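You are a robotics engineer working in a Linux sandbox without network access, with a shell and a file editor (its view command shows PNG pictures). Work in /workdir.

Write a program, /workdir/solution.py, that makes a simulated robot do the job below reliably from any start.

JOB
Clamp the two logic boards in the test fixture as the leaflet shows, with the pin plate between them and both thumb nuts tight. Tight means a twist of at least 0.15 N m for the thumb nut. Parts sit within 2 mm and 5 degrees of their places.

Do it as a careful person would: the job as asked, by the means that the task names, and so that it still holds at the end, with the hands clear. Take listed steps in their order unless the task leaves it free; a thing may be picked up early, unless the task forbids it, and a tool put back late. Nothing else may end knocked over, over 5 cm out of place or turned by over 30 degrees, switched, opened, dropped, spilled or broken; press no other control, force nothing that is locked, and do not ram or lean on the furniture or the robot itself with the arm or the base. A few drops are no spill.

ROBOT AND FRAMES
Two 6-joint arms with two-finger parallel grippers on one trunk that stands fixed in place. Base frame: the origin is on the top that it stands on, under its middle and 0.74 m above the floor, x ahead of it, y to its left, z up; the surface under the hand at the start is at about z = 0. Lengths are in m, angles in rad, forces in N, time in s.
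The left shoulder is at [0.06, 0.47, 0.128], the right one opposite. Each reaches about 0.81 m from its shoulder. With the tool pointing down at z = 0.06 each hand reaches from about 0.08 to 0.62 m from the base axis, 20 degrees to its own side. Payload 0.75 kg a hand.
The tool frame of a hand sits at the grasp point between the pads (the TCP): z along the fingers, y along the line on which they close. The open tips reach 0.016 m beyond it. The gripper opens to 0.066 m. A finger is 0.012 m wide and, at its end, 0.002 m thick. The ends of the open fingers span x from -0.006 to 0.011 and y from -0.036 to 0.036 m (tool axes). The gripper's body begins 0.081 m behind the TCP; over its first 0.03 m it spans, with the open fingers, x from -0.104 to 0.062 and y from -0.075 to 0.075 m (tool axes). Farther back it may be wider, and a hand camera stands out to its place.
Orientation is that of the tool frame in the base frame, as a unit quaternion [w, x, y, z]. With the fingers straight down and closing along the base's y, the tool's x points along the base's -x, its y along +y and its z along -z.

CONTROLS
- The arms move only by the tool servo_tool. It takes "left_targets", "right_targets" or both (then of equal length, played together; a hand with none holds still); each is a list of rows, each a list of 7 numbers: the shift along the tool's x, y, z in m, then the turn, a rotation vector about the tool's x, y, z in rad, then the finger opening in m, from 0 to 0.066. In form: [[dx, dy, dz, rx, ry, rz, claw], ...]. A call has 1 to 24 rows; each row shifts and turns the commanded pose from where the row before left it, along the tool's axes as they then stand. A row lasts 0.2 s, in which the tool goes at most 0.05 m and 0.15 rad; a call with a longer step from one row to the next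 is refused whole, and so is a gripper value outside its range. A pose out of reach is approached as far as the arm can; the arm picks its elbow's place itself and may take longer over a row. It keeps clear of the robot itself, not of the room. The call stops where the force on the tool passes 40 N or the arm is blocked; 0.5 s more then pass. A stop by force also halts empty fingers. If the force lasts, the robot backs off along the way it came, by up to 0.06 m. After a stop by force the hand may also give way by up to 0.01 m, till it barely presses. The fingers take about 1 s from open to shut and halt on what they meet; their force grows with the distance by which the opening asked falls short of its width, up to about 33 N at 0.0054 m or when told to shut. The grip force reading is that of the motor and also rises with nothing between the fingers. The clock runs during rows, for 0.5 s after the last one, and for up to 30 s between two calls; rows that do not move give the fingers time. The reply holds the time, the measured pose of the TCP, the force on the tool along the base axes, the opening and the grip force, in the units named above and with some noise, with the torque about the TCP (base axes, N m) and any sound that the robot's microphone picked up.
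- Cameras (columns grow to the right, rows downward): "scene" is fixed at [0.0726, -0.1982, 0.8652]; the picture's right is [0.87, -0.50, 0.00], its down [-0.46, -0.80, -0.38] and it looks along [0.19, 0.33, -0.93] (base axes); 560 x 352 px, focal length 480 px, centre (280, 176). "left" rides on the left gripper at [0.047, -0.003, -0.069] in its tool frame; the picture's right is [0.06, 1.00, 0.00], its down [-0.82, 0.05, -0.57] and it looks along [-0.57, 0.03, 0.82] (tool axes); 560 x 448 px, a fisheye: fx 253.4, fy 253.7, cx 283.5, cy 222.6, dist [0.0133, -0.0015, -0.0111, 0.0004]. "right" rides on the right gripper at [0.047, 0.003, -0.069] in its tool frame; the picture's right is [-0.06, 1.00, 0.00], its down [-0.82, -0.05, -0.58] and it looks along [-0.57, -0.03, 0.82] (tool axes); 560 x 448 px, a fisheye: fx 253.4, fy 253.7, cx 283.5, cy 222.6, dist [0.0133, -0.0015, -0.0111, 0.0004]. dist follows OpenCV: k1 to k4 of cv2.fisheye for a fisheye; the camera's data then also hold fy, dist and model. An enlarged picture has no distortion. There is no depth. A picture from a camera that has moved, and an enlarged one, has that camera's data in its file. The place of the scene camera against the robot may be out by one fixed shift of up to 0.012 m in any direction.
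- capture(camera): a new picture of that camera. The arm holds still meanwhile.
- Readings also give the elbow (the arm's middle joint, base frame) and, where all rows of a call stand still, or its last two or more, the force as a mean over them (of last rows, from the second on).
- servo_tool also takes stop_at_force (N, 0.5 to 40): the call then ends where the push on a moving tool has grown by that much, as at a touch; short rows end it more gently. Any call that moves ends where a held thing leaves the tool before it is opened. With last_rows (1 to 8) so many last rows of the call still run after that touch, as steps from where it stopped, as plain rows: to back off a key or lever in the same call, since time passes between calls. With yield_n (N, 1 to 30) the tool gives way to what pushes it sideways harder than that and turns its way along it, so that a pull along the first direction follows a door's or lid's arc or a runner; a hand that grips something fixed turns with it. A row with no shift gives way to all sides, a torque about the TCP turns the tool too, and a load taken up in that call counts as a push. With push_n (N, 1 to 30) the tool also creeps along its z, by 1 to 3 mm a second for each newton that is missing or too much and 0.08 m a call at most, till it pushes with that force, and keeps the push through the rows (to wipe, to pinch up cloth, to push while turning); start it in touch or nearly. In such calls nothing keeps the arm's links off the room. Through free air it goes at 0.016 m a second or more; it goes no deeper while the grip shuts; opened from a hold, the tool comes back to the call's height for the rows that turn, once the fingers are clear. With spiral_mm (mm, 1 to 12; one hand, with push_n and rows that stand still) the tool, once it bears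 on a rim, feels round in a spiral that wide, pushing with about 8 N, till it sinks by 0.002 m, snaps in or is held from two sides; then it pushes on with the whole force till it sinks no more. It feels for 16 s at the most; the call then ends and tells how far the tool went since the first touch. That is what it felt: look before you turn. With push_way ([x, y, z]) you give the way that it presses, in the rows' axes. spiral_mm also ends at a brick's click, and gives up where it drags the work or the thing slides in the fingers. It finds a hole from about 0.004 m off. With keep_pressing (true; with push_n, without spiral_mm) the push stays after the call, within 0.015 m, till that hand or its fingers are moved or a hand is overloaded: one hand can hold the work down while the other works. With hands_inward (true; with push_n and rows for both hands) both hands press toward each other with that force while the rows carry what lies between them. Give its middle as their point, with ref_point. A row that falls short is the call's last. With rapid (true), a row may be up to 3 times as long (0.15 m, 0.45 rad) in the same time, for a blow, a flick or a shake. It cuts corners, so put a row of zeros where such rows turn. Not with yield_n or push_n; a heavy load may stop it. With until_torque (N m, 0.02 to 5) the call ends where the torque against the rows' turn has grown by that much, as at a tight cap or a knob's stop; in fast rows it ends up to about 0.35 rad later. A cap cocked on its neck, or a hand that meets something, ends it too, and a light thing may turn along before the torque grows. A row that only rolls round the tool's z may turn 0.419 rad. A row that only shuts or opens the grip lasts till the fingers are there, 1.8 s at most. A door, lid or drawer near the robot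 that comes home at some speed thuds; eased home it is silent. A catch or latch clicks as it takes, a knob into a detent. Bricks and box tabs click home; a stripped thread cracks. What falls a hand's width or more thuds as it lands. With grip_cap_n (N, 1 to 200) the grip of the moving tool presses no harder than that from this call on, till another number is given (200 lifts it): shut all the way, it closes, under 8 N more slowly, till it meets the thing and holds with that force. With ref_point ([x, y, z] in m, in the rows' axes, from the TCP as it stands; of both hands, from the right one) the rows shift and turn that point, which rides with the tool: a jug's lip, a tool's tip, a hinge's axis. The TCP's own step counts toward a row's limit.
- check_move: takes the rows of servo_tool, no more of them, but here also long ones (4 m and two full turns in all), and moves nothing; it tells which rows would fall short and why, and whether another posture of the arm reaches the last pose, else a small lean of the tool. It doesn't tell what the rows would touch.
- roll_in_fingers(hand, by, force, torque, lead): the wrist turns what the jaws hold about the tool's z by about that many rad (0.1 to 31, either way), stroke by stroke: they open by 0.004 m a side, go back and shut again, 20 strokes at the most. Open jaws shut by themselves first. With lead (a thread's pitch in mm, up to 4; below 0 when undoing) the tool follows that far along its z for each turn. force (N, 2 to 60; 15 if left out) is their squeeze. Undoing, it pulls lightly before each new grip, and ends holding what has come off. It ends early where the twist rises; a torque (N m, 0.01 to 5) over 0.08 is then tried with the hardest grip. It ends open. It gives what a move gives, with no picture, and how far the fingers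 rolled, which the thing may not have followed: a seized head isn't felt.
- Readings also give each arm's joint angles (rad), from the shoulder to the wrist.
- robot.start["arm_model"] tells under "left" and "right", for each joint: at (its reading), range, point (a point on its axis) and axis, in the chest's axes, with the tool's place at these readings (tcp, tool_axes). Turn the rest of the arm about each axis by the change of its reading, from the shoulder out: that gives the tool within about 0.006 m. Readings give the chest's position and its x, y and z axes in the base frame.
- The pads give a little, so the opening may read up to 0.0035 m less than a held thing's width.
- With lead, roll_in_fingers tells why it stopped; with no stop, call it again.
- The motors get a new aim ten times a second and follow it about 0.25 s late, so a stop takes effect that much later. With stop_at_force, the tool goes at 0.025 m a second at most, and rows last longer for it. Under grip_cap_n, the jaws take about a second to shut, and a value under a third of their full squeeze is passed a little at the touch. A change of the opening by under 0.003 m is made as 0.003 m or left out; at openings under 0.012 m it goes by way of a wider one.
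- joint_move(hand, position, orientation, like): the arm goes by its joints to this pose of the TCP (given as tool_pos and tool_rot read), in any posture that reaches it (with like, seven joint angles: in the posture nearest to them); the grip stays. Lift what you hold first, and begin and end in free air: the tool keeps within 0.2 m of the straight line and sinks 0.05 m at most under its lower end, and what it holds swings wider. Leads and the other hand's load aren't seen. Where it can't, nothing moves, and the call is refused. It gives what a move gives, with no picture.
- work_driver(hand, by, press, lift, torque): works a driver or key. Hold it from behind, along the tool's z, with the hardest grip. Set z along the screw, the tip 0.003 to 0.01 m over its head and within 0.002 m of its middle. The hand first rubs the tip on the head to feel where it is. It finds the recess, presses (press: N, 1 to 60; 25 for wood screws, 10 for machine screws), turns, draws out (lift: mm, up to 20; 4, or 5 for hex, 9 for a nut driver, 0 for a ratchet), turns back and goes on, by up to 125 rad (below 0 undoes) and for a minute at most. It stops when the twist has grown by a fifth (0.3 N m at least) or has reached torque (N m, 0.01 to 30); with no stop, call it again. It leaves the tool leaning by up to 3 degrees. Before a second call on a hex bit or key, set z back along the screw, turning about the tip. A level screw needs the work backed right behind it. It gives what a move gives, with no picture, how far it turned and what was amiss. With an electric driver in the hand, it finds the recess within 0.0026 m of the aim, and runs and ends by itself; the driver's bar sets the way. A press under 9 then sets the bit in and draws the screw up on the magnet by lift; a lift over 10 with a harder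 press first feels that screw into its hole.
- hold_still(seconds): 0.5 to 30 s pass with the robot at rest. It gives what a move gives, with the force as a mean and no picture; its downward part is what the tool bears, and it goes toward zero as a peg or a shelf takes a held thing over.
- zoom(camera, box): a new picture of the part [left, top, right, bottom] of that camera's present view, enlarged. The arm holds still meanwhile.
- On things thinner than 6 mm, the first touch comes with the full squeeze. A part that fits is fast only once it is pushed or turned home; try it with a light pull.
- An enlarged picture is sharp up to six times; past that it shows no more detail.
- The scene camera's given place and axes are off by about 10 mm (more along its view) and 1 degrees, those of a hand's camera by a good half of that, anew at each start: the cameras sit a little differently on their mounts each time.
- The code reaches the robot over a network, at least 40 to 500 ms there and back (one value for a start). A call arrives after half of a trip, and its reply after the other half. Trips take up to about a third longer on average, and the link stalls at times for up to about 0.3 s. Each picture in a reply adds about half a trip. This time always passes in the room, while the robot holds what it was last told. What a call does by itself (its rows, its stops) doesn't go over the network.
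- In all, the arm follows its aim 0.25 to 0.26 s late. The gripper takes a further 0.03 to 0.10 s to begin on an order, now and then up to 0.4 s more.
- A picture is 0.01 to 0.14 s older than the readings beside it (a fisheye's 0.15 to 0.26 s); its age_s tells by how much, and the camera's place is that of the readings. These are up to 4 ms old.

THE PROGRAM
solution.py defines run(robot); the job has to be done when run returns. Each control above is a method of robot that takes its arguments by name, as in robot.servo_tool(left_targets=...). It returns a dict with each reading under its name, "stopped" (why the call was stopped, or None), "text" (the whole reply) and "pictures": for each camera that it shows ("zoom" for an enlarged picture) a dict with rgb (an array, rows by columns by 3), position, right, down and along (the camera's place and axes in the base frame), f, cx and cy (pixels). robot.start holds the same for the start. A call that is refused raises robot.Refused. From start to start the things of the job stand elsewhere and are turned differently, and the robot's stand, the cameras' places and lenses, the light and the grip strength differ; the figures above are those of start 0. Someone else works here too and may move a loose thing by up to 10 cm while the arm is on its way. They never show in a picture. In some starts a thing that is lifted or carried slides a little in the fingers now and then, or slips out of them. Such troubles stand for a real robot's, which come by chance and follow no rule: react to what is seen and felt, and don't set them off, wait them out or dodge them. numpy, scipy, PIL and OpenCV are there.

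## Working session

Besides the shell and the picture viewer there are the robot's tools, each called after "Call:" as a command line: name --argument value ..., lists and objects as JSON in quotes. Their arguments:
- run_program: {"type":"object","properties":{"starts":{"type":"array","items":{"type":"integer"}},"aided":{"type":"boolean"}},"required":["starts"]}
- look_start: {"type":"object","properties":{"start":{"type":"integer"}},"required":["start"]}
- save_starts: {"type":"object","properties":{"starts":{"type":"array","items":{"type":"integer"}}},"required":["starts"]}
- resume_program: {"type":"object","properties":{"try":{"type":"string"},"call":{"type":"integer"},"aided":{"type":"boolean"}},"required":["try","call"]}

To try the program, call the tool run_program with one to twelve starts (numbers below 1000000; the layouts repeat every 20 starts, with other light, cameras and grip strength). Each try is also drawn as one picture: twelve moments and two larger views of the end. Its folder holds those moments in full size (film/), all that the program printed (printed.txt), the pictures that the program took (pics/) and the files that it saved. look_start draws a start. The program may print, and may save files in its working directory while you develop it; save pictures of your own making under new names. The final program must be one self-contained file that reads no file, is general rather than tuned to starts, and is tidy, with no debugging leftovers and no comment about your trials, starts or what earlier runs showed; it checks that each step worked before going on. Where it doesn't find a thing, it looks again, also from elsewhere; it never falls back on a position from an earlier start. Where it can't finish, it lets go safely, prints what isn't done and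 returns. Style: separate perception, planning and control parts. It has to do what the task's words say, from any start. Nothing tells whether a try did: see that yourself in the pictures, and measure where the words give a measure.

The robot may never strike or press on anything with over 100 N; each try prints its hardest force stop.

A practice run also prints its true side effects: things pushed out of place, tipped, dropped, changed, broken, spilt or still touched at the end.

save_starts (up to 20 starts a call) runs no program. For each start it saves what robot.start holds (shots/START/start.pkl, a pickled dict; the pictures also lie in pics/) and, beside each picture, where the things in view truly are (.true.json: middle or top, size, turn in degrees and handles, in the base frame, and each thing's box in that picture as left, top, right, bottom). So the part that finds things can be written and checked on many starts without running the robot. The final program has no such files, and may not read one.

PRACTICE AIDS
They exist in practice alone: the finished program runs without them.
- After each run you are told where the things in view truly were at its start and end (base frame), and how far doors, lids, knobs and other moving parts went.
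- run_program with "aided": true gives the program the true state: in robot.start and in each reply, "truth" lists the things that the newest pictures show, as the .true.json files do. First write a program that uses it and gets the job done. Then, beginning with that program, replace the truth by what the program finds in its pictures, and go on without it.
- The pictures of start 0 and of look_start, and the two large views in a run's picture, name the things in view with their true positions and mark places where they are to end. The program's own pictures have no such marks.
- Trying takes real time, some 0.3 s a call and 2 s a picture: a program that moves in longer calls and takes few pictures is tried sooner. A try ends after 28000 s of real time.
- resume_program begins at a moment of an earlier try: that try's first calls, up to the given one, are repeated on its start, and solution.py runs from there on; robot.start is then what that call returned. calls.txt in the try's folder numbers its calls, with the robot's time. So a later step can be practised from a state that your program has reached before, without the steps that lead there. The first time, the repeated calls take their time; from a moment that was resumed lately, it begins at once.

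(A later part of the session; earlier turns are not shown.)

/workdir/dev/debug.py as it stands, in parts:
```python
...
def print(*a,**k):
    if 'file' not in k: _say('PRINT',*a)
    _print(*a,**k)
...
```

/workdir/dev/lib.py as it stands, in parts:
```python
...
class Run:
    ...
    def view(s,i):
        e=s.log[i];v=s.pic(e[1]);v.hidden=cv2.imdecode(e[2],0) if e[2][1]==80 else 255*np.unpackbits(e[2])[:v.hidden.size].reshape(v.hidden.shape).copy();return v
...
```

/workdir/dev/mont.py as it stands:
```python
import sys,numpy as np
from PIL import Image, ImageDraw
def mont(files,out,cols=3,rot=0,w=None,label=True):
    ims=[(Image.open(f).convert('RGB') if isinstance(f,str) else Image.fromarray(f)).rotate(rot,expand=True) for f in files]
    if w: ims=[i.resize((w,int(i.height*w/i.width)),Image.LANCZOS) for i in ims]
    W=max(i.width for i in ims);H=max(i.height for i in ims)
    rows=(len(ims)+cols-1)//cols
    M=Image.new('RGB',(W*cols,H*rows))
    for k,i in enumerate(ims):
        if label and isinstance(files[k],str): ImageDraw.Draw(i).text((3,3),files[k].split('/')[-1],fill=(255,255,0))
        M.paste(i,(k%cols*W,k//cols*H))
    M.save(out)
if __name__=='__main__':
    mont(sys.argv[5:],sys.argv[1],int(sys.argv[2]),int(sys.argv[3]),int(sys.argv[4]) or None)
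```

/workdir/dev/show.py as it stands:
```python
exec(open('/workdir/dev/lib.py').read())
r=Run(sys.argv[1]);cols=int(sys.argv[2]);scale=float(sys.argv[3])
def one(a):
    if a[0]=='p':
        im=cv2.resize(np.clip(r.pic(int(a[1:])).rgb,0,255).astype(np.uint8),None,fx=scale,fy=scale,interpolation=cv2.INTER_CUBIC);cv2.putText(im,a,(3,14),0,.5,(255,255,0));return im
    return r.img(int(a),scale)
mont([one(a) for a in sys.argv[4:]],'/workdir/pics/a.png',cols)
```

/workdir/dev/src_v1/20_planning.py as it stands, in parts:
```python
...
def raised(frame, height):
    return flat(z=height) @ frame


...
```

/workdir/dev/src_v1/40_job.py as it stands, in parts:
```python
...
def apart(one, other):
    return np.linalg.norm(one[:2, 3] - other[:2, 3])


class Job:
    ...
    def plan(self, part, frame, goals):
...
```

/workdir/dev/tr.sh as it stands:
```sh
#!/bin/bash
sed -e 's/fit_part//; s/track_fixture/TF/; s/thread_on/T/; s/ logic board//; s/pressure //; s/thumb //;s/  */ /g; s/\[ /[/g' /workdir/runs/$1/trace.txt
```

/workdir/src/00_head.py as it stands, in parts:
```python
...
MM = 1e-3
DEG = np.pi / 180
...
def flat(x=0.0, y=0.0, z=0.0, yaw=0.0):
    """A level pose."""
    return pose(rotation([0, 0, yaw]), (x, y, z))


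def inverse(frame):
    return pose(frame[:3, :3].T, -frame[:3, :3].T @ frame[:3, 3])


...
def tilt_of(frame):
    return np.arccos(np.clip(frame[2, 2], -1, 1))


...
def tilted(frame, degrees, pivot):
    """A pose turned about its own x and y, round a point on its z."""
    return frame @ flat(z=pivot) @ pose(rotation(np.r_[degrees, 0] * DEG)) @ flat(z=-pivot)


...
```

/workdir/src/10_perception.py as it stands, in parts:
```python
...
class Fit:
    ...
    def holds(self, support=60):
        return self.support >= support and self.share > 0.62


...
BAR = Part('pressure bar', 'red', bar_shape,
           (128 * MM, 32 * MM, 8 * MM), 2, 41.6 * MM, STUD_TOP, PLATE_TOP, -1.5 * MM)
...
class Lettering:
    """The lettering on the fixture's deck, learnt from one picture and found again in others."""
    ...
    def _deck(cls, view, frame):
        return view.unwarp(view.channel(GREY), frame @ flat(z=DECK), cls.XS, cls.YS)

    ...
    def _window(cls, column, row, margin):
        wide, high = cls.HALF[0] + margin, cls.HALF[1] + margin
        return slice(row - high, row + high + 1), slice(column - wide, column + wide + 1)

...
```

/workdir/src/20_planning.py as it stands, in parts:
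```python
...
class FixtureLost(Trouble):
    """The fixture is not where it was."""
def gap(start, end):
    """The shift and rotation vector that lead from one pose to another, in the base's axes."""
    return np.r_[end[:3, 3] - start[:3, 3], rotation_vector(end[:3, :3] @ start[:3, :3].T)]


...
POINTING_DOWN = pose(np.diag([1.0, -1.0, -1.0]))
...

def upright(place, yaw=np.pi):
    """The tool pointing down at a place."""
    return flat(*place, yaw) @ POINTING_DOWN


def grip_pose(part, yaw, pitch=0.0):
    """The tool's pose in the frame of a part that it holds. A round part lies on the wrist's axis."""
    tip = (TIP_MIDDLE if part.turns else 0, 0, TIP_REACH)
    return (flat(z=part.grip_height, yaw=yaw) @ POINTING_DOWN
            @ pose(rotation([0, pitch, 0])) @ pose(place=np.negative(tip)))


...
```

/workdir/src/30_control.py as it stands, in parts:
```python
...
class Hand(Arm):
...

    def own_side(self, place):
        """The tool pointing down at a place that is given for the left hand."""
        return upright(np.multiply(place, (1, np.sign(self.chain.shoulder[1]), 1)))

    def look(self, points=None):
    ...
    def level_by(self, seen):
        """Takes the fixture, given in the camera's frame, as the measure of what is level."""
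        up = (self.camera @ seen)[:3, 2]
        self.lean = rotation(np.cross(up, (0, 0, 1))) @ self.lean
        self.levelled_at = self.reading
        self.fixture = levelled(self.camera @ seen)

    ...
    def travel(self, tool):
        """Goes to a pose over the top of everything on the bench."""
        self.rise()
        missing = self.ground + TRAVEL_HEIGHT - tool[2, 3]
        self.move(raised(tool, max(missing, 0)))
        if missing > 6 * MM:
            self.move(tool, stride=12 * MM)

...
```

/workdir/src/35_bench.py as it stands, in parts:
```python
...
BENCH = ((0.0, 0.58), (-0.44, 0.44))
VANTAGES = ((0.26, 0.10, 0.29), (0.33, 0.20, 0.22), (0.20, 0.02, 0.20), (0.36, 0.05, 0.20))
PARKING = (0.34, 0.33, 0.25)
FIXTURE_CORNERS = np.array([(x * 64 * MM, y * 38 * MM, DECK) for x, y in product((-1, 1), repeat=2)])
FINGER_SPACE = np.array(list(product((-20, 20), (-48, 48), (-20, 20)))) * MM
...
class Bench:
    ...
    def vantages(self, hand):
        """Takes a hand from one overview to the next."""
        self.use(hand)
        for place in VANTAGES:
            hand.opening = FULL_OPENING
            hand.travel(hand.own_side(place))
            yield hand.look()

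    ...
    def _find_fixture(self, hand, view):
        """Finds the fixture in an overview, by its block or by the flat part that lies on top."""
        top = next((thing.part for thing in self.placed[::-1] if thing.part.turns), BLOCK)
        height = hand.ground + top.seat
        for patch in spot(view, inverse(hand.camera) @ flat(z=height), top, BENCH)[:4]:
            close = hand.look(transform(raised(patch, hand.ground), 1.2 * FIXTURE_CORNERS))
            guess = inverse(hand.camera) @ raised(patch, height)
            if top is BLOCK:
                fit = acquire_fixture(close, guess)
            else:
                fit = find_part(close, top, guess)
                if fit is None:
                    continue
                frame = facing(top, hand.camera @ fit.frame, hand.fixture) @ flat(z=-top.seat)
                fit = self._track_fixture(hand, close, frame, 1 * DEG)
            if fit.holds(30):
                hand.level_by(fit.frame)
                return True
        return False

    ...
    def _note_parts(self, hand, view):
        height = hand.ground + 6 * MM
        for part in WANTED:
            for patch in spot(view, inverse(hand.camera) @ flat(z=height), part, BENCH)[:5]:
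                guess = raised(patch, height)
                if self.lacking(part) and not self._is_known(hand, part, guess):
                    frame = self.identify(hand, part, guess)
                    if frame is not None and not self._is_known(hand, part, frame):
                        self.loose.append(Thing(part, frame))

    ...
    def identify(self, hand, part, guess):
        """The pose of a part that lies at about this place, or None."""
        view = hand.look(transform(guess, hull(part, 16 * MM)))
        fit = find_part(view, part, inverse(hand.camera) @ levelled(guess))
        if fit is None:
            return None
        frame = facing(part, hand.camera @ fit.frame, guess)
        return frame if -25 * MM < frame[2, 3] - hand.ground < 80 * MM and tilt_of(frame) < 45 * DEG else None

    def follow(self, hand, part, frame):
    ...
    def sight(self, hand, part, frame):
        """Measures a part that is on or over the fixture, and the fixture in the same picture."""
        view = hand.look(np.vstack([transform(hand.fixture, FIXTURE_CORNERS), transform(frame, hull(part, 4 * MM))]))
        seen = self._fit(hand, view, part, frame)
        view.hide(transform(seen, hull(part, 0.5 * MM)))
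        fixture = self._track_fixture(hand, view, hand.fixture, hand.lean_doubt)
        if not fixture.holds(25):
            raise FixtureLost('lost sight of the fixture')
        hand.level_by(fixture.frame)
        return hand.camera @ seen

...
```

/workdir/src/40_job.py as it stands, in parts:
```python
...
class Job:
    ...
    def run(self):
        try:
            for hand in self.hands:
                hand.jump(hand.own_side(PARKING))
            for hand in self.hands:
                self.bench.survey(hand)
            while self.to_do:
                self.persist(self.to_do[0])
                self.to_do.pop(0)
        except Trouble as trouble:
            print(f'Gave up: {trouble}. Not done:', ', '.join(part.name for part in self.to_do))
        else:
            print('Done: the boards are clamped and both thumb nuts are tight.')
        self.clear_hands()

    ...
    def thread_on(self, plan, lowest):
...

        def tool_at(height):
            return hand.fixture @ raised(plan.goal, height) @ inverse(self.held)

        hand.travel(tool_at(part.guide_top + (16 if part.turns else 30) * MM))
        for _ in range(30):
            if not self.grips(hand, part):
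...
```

```bash
cd /workdir && python3 - <<'E'
p='src/35_bench.py';s=open(p).read()
s=s.replace('''VANTAGES = ((0.26, 0.10, 0.29), (0.33, 0.20, 0.22), (0.20, 0.02, 0.20), (0.36, 0.05, 0.20))
PARKING = (0.34, 0.33, 0.25)
''','''# Places of the left hand, each with the angle by which it looks back toward the trunk.
VANTAGES = ((0.26, 0.10, 0.29, 0), (0.22, 0.16, 0.22, 25), (0.32, 0.22, 0.20, 15), (0.27, 0.0, 0.19, 15),
            (0.36, 0.06, 0.24, 10))
PARKING = (0.34, 0.33, 0.25, 0)
''')
s=s.replace("own_side(PARKING)","own_side(*PARKING)").replace("own_side(place)","own_side(*place)")
s=s.replace("part, BENCH)[:5]:","part, BENCH)[:7]:").replace("top, BENCH)[:4]:","top, BENCH)[:6]:")
s=s.replace('''        return frame if -25 * MM < frame[2, 3] - hand.ground < 80 * MM and tilt_of(frame) < 45 * DEG else None
''','''        highest = (80 if apart(frame, hand.fixture) < 100 * MM else 32) * MM
        return frame if -25 * MM < frame[2, 3] - hand.ground < highest and tilt_of(frame) < 45 * DEG else None
''')
s=s.replace('''        if not fixture.holds(25):
            raise FixtureLost('lost sight of the fixture')
        hand.level_by(fixture.frame)
''','''        just_measured = np.linalg.norm(gap(hand.levelled_at, hand.reading)[:3]) < 40 * MM
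        if fixture.holds(25):
            hand.level_by(fixture.frame)
        elif fixture.in_view > 40 or not just_measured:
            raise FixtureLost('lost sight of the fixture')
''')
open(p,'w').write(s)
p='src/30_control.py';s=open(p).read()
s=s.replace('''    def own_side(self, place):
        """The tool pointing down at a place that is given for the left hand."""
        return upright(np.multiply(place, (1, np.sign(self.chain.shoulder[1]), 1)))
''','''    def own_side(self, x, y, z, pitch):
        """The tool's pose at a place that is given for the left hand, pitched by so many degrees."""
        return tilted(flat(x, y * np.sign(self.chain.shoulder[1]), z, np.pi) @ POINTING_DOWN, (0, pitch), 0)
''')
open(p,'w').write(s)
p='src/20_planning.py';s=open(p).read()
a=s.index('def upright(');b=s.index('def grip_pose(')
s=s[:a]+s[b:]
open(p,'w').write(s)
p='src/40_job.py';s=open(p).read()
s=s.replace("own_side(PARKING)","own_side(*PARKING)")
s=s.replace('''        def tool_at(height):
            return hand.fixture @ raised(plan.goal, height) @ inverse(self.held)

        hand.travel(tool_at(part.guide_top + (16 if part.turns else 30) * MM))
''','''        def tool_at(height, aside=0.0):
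            return hand.fixture @ flat(y=aside, z=height) @ plan.goal @ inverse(self.held)

        # From straight above, the bar would hide the fixture.
        hand.travel(tool_at(part.guide_top + (16 if part.turns else 30) * MM, 20 * MM * (part is BAR)))
''')
open(p,'w').write(s)
E
grep -n upright src/*.py; dev/build.sh dev/debug.py
```

```text
src/10_perception.py:103:    """The two outlines of an upright cylinder."""
src/10_perception.py:117:    """The outline of an upright wall: its foot where it faces the eye, else its top."""
```

Call:
run_program --starts '[5,6,7,9,10,11]'

```text
start 5: the program ran to its end; ended at 667 s after 507 calls; force stops 0; side effects: none; picture: runs/023_start5/film.png
truly, at the start (base frame, m): green logic board middle [0.185, 0.175, 0.016], turned -104.0 degrees; pin plate middle [0.172, -0.12, 0.017], turned -69.0 degrees; blue logic board middle [0.272, -0.125, 0.016], turned -12.0 degrees; pressure bar middle [0.27, 0.195, 0.018], turned -81.0 degrees; thumb nut middle [0.3, 0.06, 0.014], turned 90.0 degrees; thumb nut middle [0.316, -0.035, 0.014], turned 50.0 degrees; test fixture middle [0.205, 0.025, 0.035], turned -90.0 degrees; grey job board middle [0.23, 0.025, 0.007], turned -90.0 degrees; test fixture leaflet middle [0.504, 0.011, 0.133], turned -90.0 degrees
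truly, at the end (base frame, m): green logic board middle [0.205, 0.026, 0.036], turned -90.0 degrees; pin plate middle [0.206, 0.026, 0.041], turned -90.0 degrees; blue logic board middle [0.205, 0.026, 0.045], turned -90.0 degrees; pressure bar middle [0.205, 0.026, 0.051], turned -90.0 degrees; thumb nut middle [0.205, 0.078, 0.063], turned -124.0 degrees; thumb nut middle [0.205, -0.026, 0.063], turned 95.0 degrees; pencil middle [0.553, -0.369, 0.089], turned -29.0 degrees; pen middle [0.556, -0.4, 0.075], turned 29.0 degrees; marker pen middle [0.583, -0.368, 0.072], turned 17.0 degrees; pen middle [0.579, -0.413, 0.075], turned 91.0 degrees; pen middle [0.605, -0.371, 0.075], turned -152.0 degrees; pencil middle [0.608, -0.4, 0.089], turned 150.0 degrees; pen pot middle [0.581, -0.385, 0.049], turned -90.0 degrees; tissue box middle [0.55, 0.555, 0.085], turned -82.0 degrees; duct tape middle [0.55, -0.51, 0.024], turned -90.0 degrees; test fixture leaflet middle [0.504, 0.011, 0.133], turned -90.0 degrees
Done: the boards are clamped and both thumb nuts are tight.

start 6: the program ran to its end; ended at 741 s after 519 calls; force stops 0; side effects: none; picture: runs/023_start6/film.png
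truly, at the start (base frame, m): green logic board middle [0.185, 0.125, 0.016], turned -104.0 degrees; pin plate middle [0.172, -0.17, 0.017], turned -69.0 degrees; blue logic board middle [0.272, -0.175, 0.016], turned -12.0 degrees; pressure bar middle [0.27, 0.145, 0.018], turned -81.0 degrees; thumb nut middle [0.313, 0.024, 0.014], turned -45.0 degrees; thumb nut middle [0.3, -0.06, 0.014], turned 90.0 degrees; test fixture leaflet middle [0.495, 0.056, 0.133], turned -85.0 degrees; test fixture middle [0.205, -0.025, 0.035], turned -90.0 degrees; grey job board middle [0.23, -0.025, 0.007], turned -90.0 degrees; pencil middle [0.553, -0.419, 0.089], turned -29.0 degrees; marker pen middle [0.583, -0.418, 0.072], turned 17.0 degrees; pen middle [0.556, -0.45, 0.075], turned 29.0 degrees; pen middle [0.605, -0.421, 0.075], turned -152.0 degrees; pen pot middle [0.581, -0.435, 0.049], turned -90.0 degrees; pen middle [0.579, -0.463, 0.075], turned 91.0 degrees; pencil middle [0.608, -0.45, 0.089], turned 150.0 degrees
truly, at the end (base frame, m): green logic board middle [0.205, -0.024, 0.036], turned -91.0 degrees; pin plate middle [0.205, -0.024, 0.041], turned -91.0 degrees; blue logic board middle [0.205, -0.024, 0.045], turned -90.0 degrees; pressure bar middle [0.205, -0.024, 0.051], turned -91.0 degrees; thumb nut middle [0.205, 0.028, 0.063], turned 161.0 degrees; thumb nut middle [0.204, -0.076, 0.063], turned 124.0 degrees; pencil middle [0.553, -0.419, 0.089], turned -29.0 degrees; pen middle [0.556, -0.45, 0.075], turned 29.0 degrees; marker pen middle [0.583, -0.418, 0.072], turned 17.0 degrees; pen middle [0.579, -0.463, 0.075], turned 91.0 degrees; pen middle [0.605, -0.421, 0.075], turned -152.0 degrees; pencil middle [0.608, -0.45, 0.089],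 turned 150.0 degrees; tissue box middle [0.55, 0.505, 0.085], turned -82.0 degrees; pen pot middle [0.581, -0.435, 0.049], turned -90.0 degrees; test fixture leaflet middle [0.495, 0.056, 0.133], turned -85.0 degrees; duct tape middle [0.55, -0.56, 0.024], turned -90.0 degrees
Done: the boards are clamped and both thumb nuts are tight.

start 7: the program ran to its end; ended at 706 s after 523 calls; force stops 0; side effects: none; picture: runs/023_start7/film.png
truly, at the start (base frame, m): green logic board middle [0.185, 0.125, 0.016], turned -104.0 degrees; pin plate middle [0.172, -0.17, 0.017], turned -69.0 degrees; blue logic board middle [0.272, -0.175, 0.016], turned -12.0 degrees; pressure bar middle [0.27, 0.145, 0.018], turned -81.0 degrees; thumb nut middle [0.302, -0.009, 0.014], turned -120.0 degrees; thumb nut middle [0.315, -0.07, 0.014], turned 28.0 degrees; test fixture leaflet middle [0.476, 0.039, 0.133], turned -93.0 degrees; test fixture middle [0.205, -0.025, 0.035], turned -90.0 degrees; grey job board middle [0.23, -0.025, 0.007], turned -90.0 degrees; pencil middle [0.553, -0.419, 0.089], turned -29.0 degrees; marker pen middle [0.583, -0.418, 0.072], turned 17.0 degrees; pen middle [0.556, -0.45, 0.075], turned 29.0 degrees; pen middle [0.605, -0.421, 0.075], turned -152.0 degrees
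truly, at the end (base frame, m): green logic board middle [0.205, -0.024, 0.036], turned -90.0 degrees; pin plate middle [0.205, -0.024, 0.041], turned -90.0 degrees; blue logic board middle [0.205, -0.024, 0.045], turned -90.0 degrees; pressure bar middle [0.205, -0.024, 0.051], turned -90.0 degrees; thumb nut middle [0.205, -0.076, 0.063], turned -117.0 degrees; thumb nut middle [0.205, 0.028, 0.063], turned 94.0 degrees; pencil middle [0.553, -0.419, 0.089], turned -29.0 degrees; pen middle [0.556, -0.45, 0.075], turned 29.0 degrees; marker pen middle [0.583, -0.418, 0.072], turned 17.0 degrees; pen middle [0.58, -0.462, 0.075], turned 91.0 degrees; pen middle [0.605, -0.421, 0.075], turned -152.0 degrees; pencil middle [0.608, -0.45, 0.089], turned 150.0 degrees; tissue box middle [0.55, 0.505, 0.085], turned -82.0 degrees; pen pot middle [0.581, -0.434, 0.049], turned -90.0 degrees; test fixture leaflet middle [0.476, 0.039, 0.133], turned -93.0 degrees; duct tape middle [0.55, -0.56, 0.024], turned -90.0 degrees
thumb nut: the right arm stopped in row 1 (right hand): the held thing left the tool; the commanded pose is now the measured one
Done: the boards are clamped and both thumb nuts are tight.

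start 9: the program ran to its end; ended at 700 s after 495 calls; force stops 0; side effects: none; picture: runs/023_start9/film.png
truly, at the start (base frame, m): green logic board middle [0.235, 0.125, 0.016], turned -104.0 degrees; pin plate middle [0.222, -0.17, 0.017], turned -69.0 degrees; blue logic board middle [0.322, -0.175, 0.016], turned -12.0 degrees; pressure bar middle [0.32, 0.145, 0.018], turned -81.0 degrees; thumb nut middle [0.35, 0.01, 0.014], turned 90.0 degrees; thumb nut middle [0.35, -0.06, 0.014], turned 90.0 degrees; test fixture middle [0.255, -0.025, 0.035], turned -90.0 degrees; test fixture leaflet middle [0.535, -0.087, 0.133], turned -88.0 degrees; grey job board middle [0.28, -0.025, 0.007], turned -90.0 degrees; pencil middle [0.603, -0.419, 0.089], turned -29.0 degrees; pen middle [0.606, -0.45, 0.075], turned 29.0 degrees
truly, at the end (base frame, m): green logic board middle [0.255, -0.025, 0.036], turned -90.0 degrees; pin plate middle [0.255, -0.025, 0.041], turned -90.0 degrees; blue logic board middle [0.254, -0.025, 0.045], turned -90.0 degrees; pressure bar middle [0.255, -0.025, 0.051], turned -90.0 degrees; thumb nut middle [0.255, 0.028, 0.063], turned -56.0 degrees; thumb nut middle [0.254, -0.076, 0.063], turned 117.0 degrees; pencil middle [0.603, -0.419, 0.089], turned -29.0 degrees; pen middle [0.606, -0.45, 0.075], turned 29.0 degrees; test fixture leaflet middle [0.535, -0.087, 0.133], turned -88.0 degrees; marker pen middle [0.633, -0.418, 0.072], turned 17.0 degrees; pen middle [0.629, -0.463, 0.075], turned 91.0 degrees; tissue box middle [0.6, 0.505, 0.085], turned -82.0 degrees; pen middle [0.655, -0.421, 0.075], turned -152.0 degrees; pen pot middle [0.631, -0.435, 0.049], turned -90.0 degrees; pencil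 middle [0.658, -0.45, 0.089], turned 150.0 degrees; test fixture middle [0.255, -0.024, 0.035], turned -90.0 degrees
Done: the boards are clamped and both thumb nuts are tight.

start 10: the program ran to its end; ended at 696 s after 507 calls; force stops 0; side effects: none; picture: runs/023_start10/film.png
truly, at the start (base frame, m): green logic board middle [0.135, 0.125, 0.016], turned -104.0 degrees; pin plate middle [0.122, -0.17, 0.017], turned -69.0 degrees; blue logic board middle [0.222, -0.175, 0.016], turned -12.0 degrees; pressure bar middle [0.22, 0.145, 0.018], turned -81.0 degrees; thumb nut middle [0.25, 0.01, 0.014], turned 90.0 degrees; thumb nut middle [0.246, -0.078, 0.014], turned -125.0 degrees; test fixture leaflet middle [0.438, -0.018, 0.133], turned -86.0 degrees; grey job board middle [0.18, -0.025, 0.007], turned -90.0 degrees; test fixture middle [0.155, -0.025, 0.035], turned -90.0 degrees; pencil middle [0.503, -0.419, 0.089], turned -29.0 degrees; marker pen middle [0.533, -0.418, 0.072], turned 17.0 degrees; pen middle [0.555, -0.421, 0.075], turned -152.0 degrees; pen pot middle [0.531, -0.434, 0.049], turned -90.0 degrees; pen middle [0.53, -0.462, 0.075], turned 91.0 degrees; pencil middle [0.558, -0.45, 0.089], turned 150.0 degrees
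truly, at the end (base frame, m): green logic board middle [0.155, -0.024, 0.036], turned -90.0 degrees; pin plate middle [0.155, -0.024, 0.041], turned -90.0 degrees; blue logic board middle [0.155, -0.024, 0.045], turned -90.0 degrees; pressure bar middle [0.155, -0.023, 0.051], turned -90.0 degrees; thumb nut middle [0.155, 0.028, 0.063], turned -71.0 degrees; thumb nut middle [0.155, -0.076, 0.063], turned -73.0 degrees; marker pen middle [0.533, -0.418, 0.072], turned 17.0 degrees; pen middle [0.555, -0.421, 0.075], turned -152.0 degrees; tissue box middle [0.5, 0.505, 0.085], turned -82.0 degrees; pen pot middle [0.531, -0.434, 0.049], turned -90.0 degrees; duct tape middle [0.5, -0.56, 0.024], turned -90.0 degrees; test fixture leaflet middle [0.438, -0.018, 0.133], turned -86.0 degrees; grey job board middle [0.18, -0.024, 0.007], turned -90.0 degrees; test fixture middle [0.155, -0.024, 0.035], turned -90.0 degrees
Done: the boards are clamped and both thumb nuts are tight.

start 11: the program ran to its end; ended at 423 s after 249 calls; force stops 0; side effects: none; picture: runs/023_start11/film.png
truly, at the start (base frame, m): green logic board middle [0.185, 0.175, 0.016], turned -104.0 degrees; pin plate middle [0.172, -0.12, 0.017], turned -69.0 degrees; blue logic board middle [0.272, -0.125, 0.016], turned -12.0 degrees; pressure bar middle [0.27, 0.195, 0.018], turned -81.0 degrees; thumb nut middle [0.29, 0.078, 0.014], turned -30.0 degrees; thumb nut middle [0.277, 0.0, 0.014], turned 91.0 degrees; test fixture leaflet middle [0.49, -0.047, 0.133], turned -87.0 degrees; test fixture middle [0.205, 0.025, 0.035], turned -90.0 degrees; grey job board middle [0.23, 0.025, 0.007], turned -90.0 degrees; pencil middle [0.553, -0.369, 0.089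], turned -29.0 degrees; marker pen middle [0.583, -0.368, 0.072], turned 17.0 degrees; pen middle [0.605, -0.371, 0.075], turned -152.0 degrees; tissue box middle [0.55, 0.555, 0.085], turned -82.0 degrees; pen pot middle [0.581, -0.384, 0.049], turned -90.0 degrees; pen middle [0.58, -0.412, 0.075], turned 91.0 degrees; pencil middle [0.608, -0.4, 0.089], turned 150.0 degrees
truly, at the end (base frame, m): pin plate middle [0.205, 0.025, 0.041], turned -90.0 degrees; blue logic board middle [0.205, 0.025, 0.045], turned -90.0 degrees; pressure bar middle [0.27, 0.198, 0.018], turned -80.0 degrees; thumb nut middle [0.29, 0.078, 0.014], turned -30.0 degrees; thumb nut middle [0.277, 0.0, 0.014], turned 91.0 degrees; pencil middle [0.553, -0.369, 0.089], turned -29.0 degrees; pen middle [0.556, -0.4, 0.075], turned 29.0 degrees; marker pen middle [0.583, -0.368, 0.072], turned 17.0 degrees; pen middle [0.58, -0.412, 0.075], turned 91.0 degrees; pencil middle [0.608, -0.4, 0.089], turned 150.0 degrees; pen pot middle [0.581, -0.384, 0.049], turned -90.0 degrees; duct tape middle [0.55, -0.51, 0.024], turned -90.0 degrees; tissue box middle [0.55, 0.555, 0.085], turned -82.0 degrees; test fixture leaflet middle [0.49, -0.047, 0.133], turned -87.0 degrees; test fixture middle [0.205, 0.025, 0.035], turned -90.0 degrees; grey job board middle [0.23, 0.025, 0.007], turned -90.0 degrees
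pressure bar: lost sight of the fixture
pressure bar: lost sight of the fixture
pressure bar: lost sight of the fixture
pressure bar: lost sight of the fixture
pressure bar: lost sight of the fixture
pressure bar: the left arm stopped in row 1 (left hand): the held thing left the tool; the commanded pose is now the measured one
pressure bar: the left arm stopped in row 6 (left hand): the held thing left the tool; the commanded pose is now the measured one
Gave up: the pressure bar would not go on. Not done: pressure bar, thumb nut, thumb nut
```

```bash
cd /workdir; dev/tr.sh 023_start11 | grep -E 'T/sight|PRINT|search_fix' | tail -42 | grep -v 'sight: bar' | cut -c1-120;  dev/tr.sh 023_start11 | grep -B7 -A3 'TEXT' | cut -c1-150; echo; dev/tr.sh 023_start7 | grep -B6 -A14 'TEXT' | cut -c1-150
```

```text
 #59 pic41@102 T/sight: blue [0.1 -0. 0.2 0.1 -0.1 0. ] n=160 share=0.90
 #60 pic41@102 T/sight:TF [0. -0.3 0.1 -0.1 0. 0. ] n=135 share=0.94
 #61 pic42@104 T/sight: blue [-0. -0. -0. 0.1 -0. 0. ] n=152 share=0.86
 #62 pic42@104 T/sight:TF [-0. 0.3 -0.2 0.1 0. 0. ] n=134 share=0.96
 #69 pic47@123 T/sight:TF [-0.9 0.1 0.3 -0. 0. 0.3] n=30 share=0.41
PRINT bar: lost sight of the fixture
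[130] l search_fixture/vantages/travel step [-10.3 -91.3 189.6] miss [-0.1 -0.6 0.6] F [-1.8 3.5 -2.2] p -2.9 w 65.9
 #70 pic49@132 search_fixture/find_part: blue [7.7 0. 4.2 0.8 -1.8 -0.2] n=146 share=0.74
 #71 pic49@132 search_fixture/find_part: blue [-0.1 0. 0. 0.2 0. -0. ] n=175 share=0.89
 #72 pic49@132 search_fixture:TF [2.2 0.4 -2.9 0.2 -2.1 0.1] n=239 share=0.96
 #77 pic53@145 T/sight:TF [-0.8 2.1 0.5 -0.2 0. 2.5] n=5 share=0.14
PRINT bar: lost sight of the fixture
[152] l search_fixture/vantages/travel step [-8.9 -93.4 189.5] miss [-0.4 0. -0.1] F [-1.7 3.6 -1.3] p -1.2 w 65.9
 #78 pic55@154 search_fixture/find_part: blue [7.9 -0.2 2.9 -0.1 -2.1 -0.1] n=145 share=0.73
 #79 pic55@154 search_fixture/find_part: blue [-0. -0. -0. -0.5 -0.2 -0. ] n=176 share=0.89
 #80 pic55@154 search_fixture:TF [2. 0.4 -2.7 0.2 -2. 0. ] n=237 share=0.96
 #85 pic59@168 T/sight:TF [-1.8 1.8 0.7 -0.2 0. 2.1] n=5 share=0.19
PRINT bar: lost sight of the fixture
[175] l search_fixture/vantages/travel step [-9.7 -92. 188.5] miss [-0.2 0.5 -0.3] F [-2.4 2.1 -1.7] p -1.6 w 65.9
 #86 pic61@177 search_fixture/find_part: blue [7.8 -0. 2.4 -0.5 -2.1 -0. ] n=142 share=0.72
 #87 pic61@177 search_fixture/find_part: blue [-0. -0. -0. -0.5 -0.1 -0. ] n=177 share=0.90
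 #88 pic61@177 search_fixture:TF [2.1 0.3 -3. 0. -2. 0.1] n=239 share=0.96
 #93 pic65@190 T/sight:TF [-0.5 -0.7 0.7 -0.1 0. -0.5] n=4 share=0.12
PRINT bar: lost sight of the fixture
[197] l search_fixture/vantages/travel step [-10.2 -91.5 189.6] miss [0.3 0.3 1.1] F [-1.7 2.8 -2.9] p -3.2 w 65.9
 #94 pic67@199 search_fixture/find_part: blue [8.2 -0.3 3.7 -0.3 -2.1 -0. ] n=142 share=0.72
 #95 pic67@199 search_fixture/find_part: blue [-0.1 -0. 0. -0.4 -0.1 -0. ] n=177 share=0.90
 #96 pic67@199 search_fixture:TF [2.1 0.5 -2.7 0.3 -2.1 0.1] n=238 share=0.96
 #101 pic71@212 T/sight:TF [-1.2 0.1 2. -0.4 -0.3 -0.1] n=6 share=0.13
PRINT bar: lost sight of the fixture
[219] l search_fixture/vantages/travel step [-9.8 -91.9 188.4] miss [-0.8 0.6 1.7] F [-1.6 4. -2.6] p -2.5 w 65.9
 #102 pic73@221 search_fixture/find_part: blue [7.1 -0.4 2.5 0.2 -2.3 -0.4] n=145 share=0.73
 #103 pic73@221 search_fixture/find_part: blue [-0. -0. -0. -0.2 -0.1 -0. ] n=176 share=0.89
 #104 pic73@221 search_fixture:TF [2.1 0.6 -2.9 0.4 -2. 0.1] n=239 share=0.96
PRINT bar: the left arm stopped in row 1 (left hand): the held thing left the tool; the commanded pose is now the measur
PRINT bar: the left arm stopped in row 6 (left hand): the held thing left the tool; the commanded pose is now the measur
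PRINT Gave up: the bar would not go on. Not done: pressure bar, nut, thumb nut
 -- bar in fixture [-173. 62.7 8.7] tilt [0.4 0.1] | in hand [3.4 -0.2 30.9]
[226] l take/reach/settle step [-0.1 -0.3 -13.8] miss [0.4 -0.4 0.5] F [0.7 0.2 0.8] p 0.0 w 44.2
[227] l run/take step [-0.4 0.4 -4. ] miss [0.1 -0.2 0.3] F [0.1 -0.7 2. ] p 1.2 w 44.2
[228] l opening (0,) -> 31.0 g 33.2 F [0.8 -1.4 0.5]
[229] l take/lift step [0. 0. 15.] miss [-0.2 0.1 -0.3] F [-0.4 1.2 -2. ] p -2.8 w 31.4
 #107 pic76@230 take/follow: bar [0.3 0.1 -15.1 -0.1 0.2 -0.1] n=167 share=0.94
 -- bar in fixture [-172.8 62.7 8.2] tilt [0.5 0.1] | in hand [3.6 0.1 28.3]
[231] TEXT ['stopped in row 1 (left hand): the held thing left the tool; the commanded pose is now the measured one']
[231] l T/travel/rise step [0. 0. 58.5] miss [0.2 -0.2 -58.1] F [0.6 -0.5 -1.8] p -2.6 w 0.0
PRINT bar: the left arm stopped in row 1 (left hand): the held thing left the tool; the commanded pose is now the measured one
[232] l run/let_go/rise step [0. 0. 58.1] miss [0.8 -2.1 4.7] F [0.3 -0.8 -1. ] p -1.8 w 0.0
--
[241] l take/reach/settle step [-0.5 0.2 -15. ] miss [-0.1 0.1 1.3] F [-0.3 -0.9 0.7] p 0.0 w 44.2
[242] l take/reach/settle step [0.1 -0.1 -1.3] miss [-0.1 -0.1 0.6] F [0. 0.5 0.7] p 0.0 w 44.2
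[243] l run/take step [0.1 0.1 -4.1] miss [-0.1 -0.1 0.2] F [-0.2 -0.3 1.1] p 0.4 w 44.2
[244] l opening (0,) -> 31.0 g 33.1 F [-0.6 0.4 -0.5]
[245] l take/lift step [0. 0. 15.] miss [-0.6 0.4 -1.1] F [0. -0.9 -3.2] p -3.9 w 31.0
 #111 pic81@246 take/follow: bar [0.2 0.2 0.1 0.2 -0.3 -0.2] n=172 share=1.00
 -- bar in fixture [-173.3 62.5 22.3] tilt [0.3 -0. ] | in hand [3.4 0.1 12.9]
[247] TEXT ['stopped in row 6 (left hand): the held thing left the tool; the commanded pose is now the measured one']
[247] l T/travel/rise step [0. 0. 59.9] miss [-0.7 0.9 0. ] F [0.1 -0.8 -2. ] p -2.7 w 0.0
PRINT bar: the left arm stopped in row 6 (left hand): the held thing left the tool; the commanded pose is now the measured one
PRINT Gave up: the bar would not go on. Not done: pressure bar, nut, thumb nut

 -- nut in fixture [48.6 107.3 -1.9] tilt [-0.8 -0.1] | in hand [0.9 -0.8 36.8]
[342] r take/reach/settle step [1.8 -0.4 -18.1] miss [0.2 0. -0.1] F [0.9 0.7 0.9] p 0.0 w 38.0
[343] r opening (0,) -> 24.5 g 33.3 F [-1.4 -1.2 0.9]
[344] r take/lift step [0. 0. 15.] miss [-0.3 0.1 -1.5] F [0.1 0. -2.5] p -3.4 w 26.0
 #104 pic73@345 take/follow: nut [-0.1 -0.4 -0.6 -0.1 0.6 -0. ] n=121 share=0.95
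 -- nut in fixture [48.9 106.8 11. ] tilt [-1. 0.6] | in hand [-0.1 -0.1 18.7]
[346] TEXT ['stopped in row 1 (right hand): the held thing left the tool; the commanded pose is now the measured one']
[346] r T/travel/rise step [0. 0. 65.3] miss [0.9 0.4 -58.7] F [-1.1 -1. -0.9] p -1.8 w 0.0
PRINT nut: the right arm stopped in row 1 (right hand): the held thing left the tool; the commanded pose is now the measured one
[347] r run/let_go/rise step [0. 0. 58.7] miss [1.2 1.6 8.7] F [0.9 -0.6 -1.7] p -2.6 w 0.0
[350] r approach/search/vantages/travel step [-62.3 -27.1 178.6] miss [-1. 0.4 -0.9] F [-0.9 -0.9 -1.3] p -2.2 w 66.0
 #105 pic75@352 approach/search/identify/find_part: nut [3.8 -2.2 -14.3 0.2 0.8 0.1] n=159 share=0.95
[354] r approach/travel step [65.3 26.7 -186.5] miss [0.7 -0.6 -1. ] F [-1.2 -0.9 0. ] p 0.0 w 66.0
 #106 pic76@355 approach/identify/find_part: nut [1.5 1.7 3.9 1.3 -1.4 -0. ] n=143 share=0.85
[356] r take/reach/settle step [-2.8 3.1 -59.3] miss [-0.3 0. -0.4] F [0.7 0.1 1.6] p 0.0 w 38.0
 #107 pic77@357 take/follow: nut [0.4 0.2 2.7 0.6 1.1 0. ] n=138 share=0.82
 -- nut in fixture [44.1 110.6 -1.7] tilt [-0.8 -0.2] | in hand [0.6 -0.6 36. ]
[358] r take/reach/settle step [1.4 -0.4 -17.4] miss [-0.3 0.4 0.7] F [0.7 0.9 0.5] p 0.0 w 38.0
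[359] r opening (0,) -> 24.0 g 32.4 F [-0.2 -2.1 0.1]
[360] r take/lift step [0. 0. 15.] miss [-0.2 0.3 -1.1] F [0.7 -0.7 -1.7] p -2.2 w 24.0
 #108 pic78@361 take/follow: nut [0.3 0.2 0.4 -0.3 0.4 -0. ] n=107 share=0.93
```

```bash
cd /workdir && python3 dev/show.py 023_start11 3 1.0 69 77 101 && dev/tr.sh 023_start11 | grep -B6 -m1 PRINT | cut -c1-150; for r in 5 6 7 9 10; do echo -n "$r: "; dev/tr.sh 023_start$r | grep -A1 -E 'T/sight: bar' | grep TF | sed 's/.*n=/n=/' | tr '\n' ' '; echo; done
```

```text
 -- bar in fixture [-172.8 58.5 22.6] tilt [0.2 0.5] | in hand [3.7 0.1 13.5]
[120] l T/travel/rise step [0. 0. 59.] miss [-0.2 -0.1 -1.1] F [0. -1.2 -2.5] p -3.6 w 31.0
[121] l T/travel step [-46. -170.9 1.1] miss [0.6 0.1 0.5] F [-1. 3.3 -1.1] p -2.2 w 31.0
[122] l T/travel step [-0.6 -0.1 -8.4] miss [-0.1 0.4 -1.5] F [0.2 0. 0.3] p 0.0 w 31.0
 #68 pic47@123 T/sight: bar [-0. 0. -0.1 -0.1 0. -0. ] n=173 share=1.00
 #69 pic47@123 T/sight:TF [-0.9 0.1 0.3 -0. 0. 0.3] n=30 share=0.41
PRINT bar: lost sight of the fixture
5: n=84 share=0.94 n=77 share=1.00 n=81 share=1.00 n=87 share=1.00 n=89 share=0.95 
6: n=99 share=0.92 n=50 share=1.00 n=69 share=0.93 n=75 share=0.91 n=67 share=0.96 n=75 share=0.93 n=79 share=0.92 
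7: n=82 share=0.95 n=78 share=1.00 n=81 share=0.99 n=79 share=0.99 n=85 share=0.99 n=86 share=1.00 n=85 share=1.00 
9: n=62 share=0.91 n=68 share=0.89 n=70 share=0.90 n=72 share=0.92 n=84 share=0.93 n=83 share=0.92 
10: n=83 share=0.94 n=73 share=0.99 n=75 share=0.91 n=79 share=0.96 n=90 share=0.94 
```

View /workdir/pics/a.png

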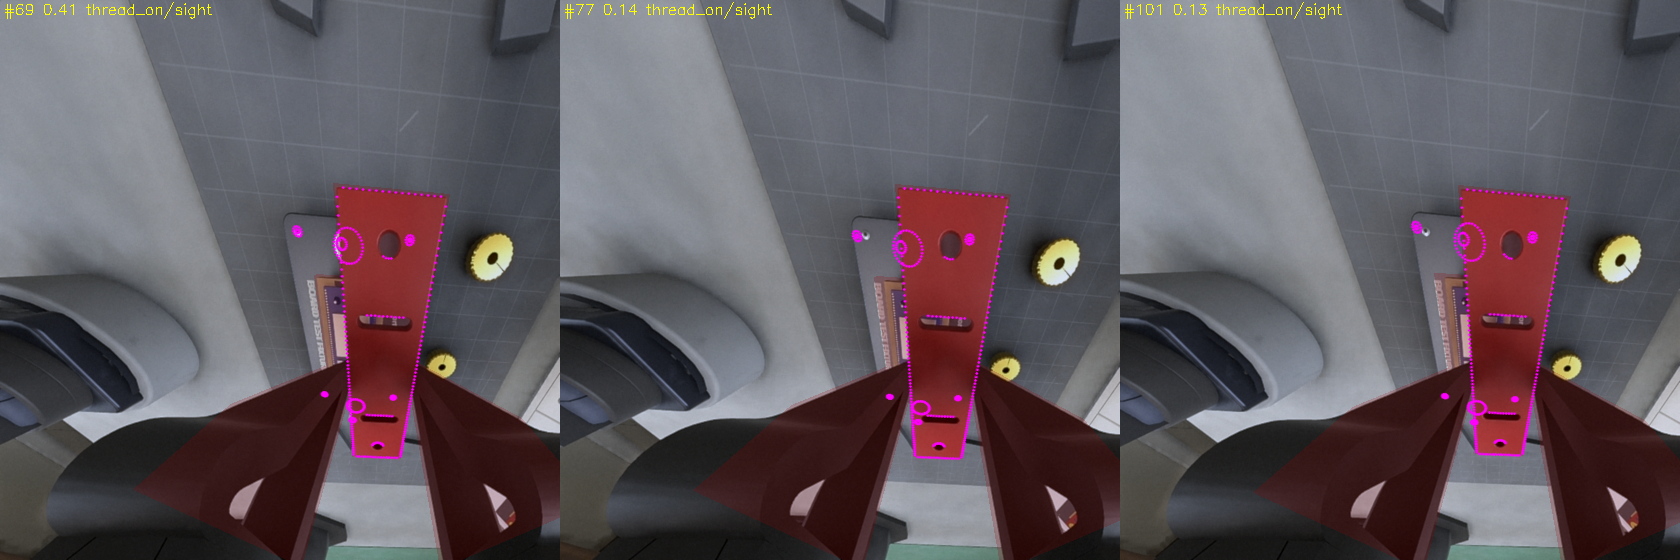

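```bash
cd /workdir && cat > /tmp/f.py <<'E'
exec(open('/workdir/dev/lib.py').read())
ims=[]
for n,i in (('023_start11',69),('023_start11',77),('019_start5',73)):
    r=Run(n);e=r.log[i];v=r.view(i);g=e[3][1]
    im,seen=Lettering._deck(v,g);out=np.dstack([im]*3);out[~seen]*=(1,.8,.8)
    T=np.zeros_like(im);sc=[]
    for c,w,p in e[3][0]:
        T[Lettering._window(c,w,0)]=p
        s=cv2.matchTemplate(im[Lettering._window(c,w,45)],p,cv2.TM_CCOEFF_NORMED);j,k=np.unravel_index(s.argmax(),s.shape)
        if w<200: sc.append((round(float(s.max()),2),int(k-45),int(j-45)))
    print(sc)
    ims+=[np.clip(out*1.3,0,255).astype(np.uint8),np.clip(np.dstack([T]*3),0,255).astype(np.uint8)]
mont([ims[0],ims[2],ims[4],ims[1],ims[3],ims[5]],'/workdir/pics/a.png',3)
E
python3 /tmp/f.py
```

```text
[(0.79, -3, 0), (0.75, -3, 0), (0.73, -3, 0), (0.75, -2, 0), (0.75, -3, 0), (0.71, -4, 0), (0.68, -3, 0), (0.73, -3, 0), (0.73, -3, 0), (0.72, -2, 0), (0.72, -2, 0), (0.69, -3, 0), (0.61, -36, 0)]
[(0.79, -2, 22), (0.75, -2, 22), (0.72, -2, 22), (0.74, -2, 21), (0.74, -2, 21), (0.71, -3, 21), (0.67, -3, 21), (0.72, -3, 20), (0.73, -3, 20), (0.71, -3, 20), (0.7, -3, 20), (0.67, -17, 19), (0.61, -36, 19)]
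[(0.64, -12, 14), (0.62, -12, 15), (0.57, -23, 11), (0.55, -12, 7), (0.54, -12, 6), (0.57, -13, 6), (0.56, 30, 6), (0.51, -15, 5), (0.51, -15, 6), (0.5, -31, 6), (0.39, 45, -6), (0.55, 1, -4), (0.46, -13, -6)]
```

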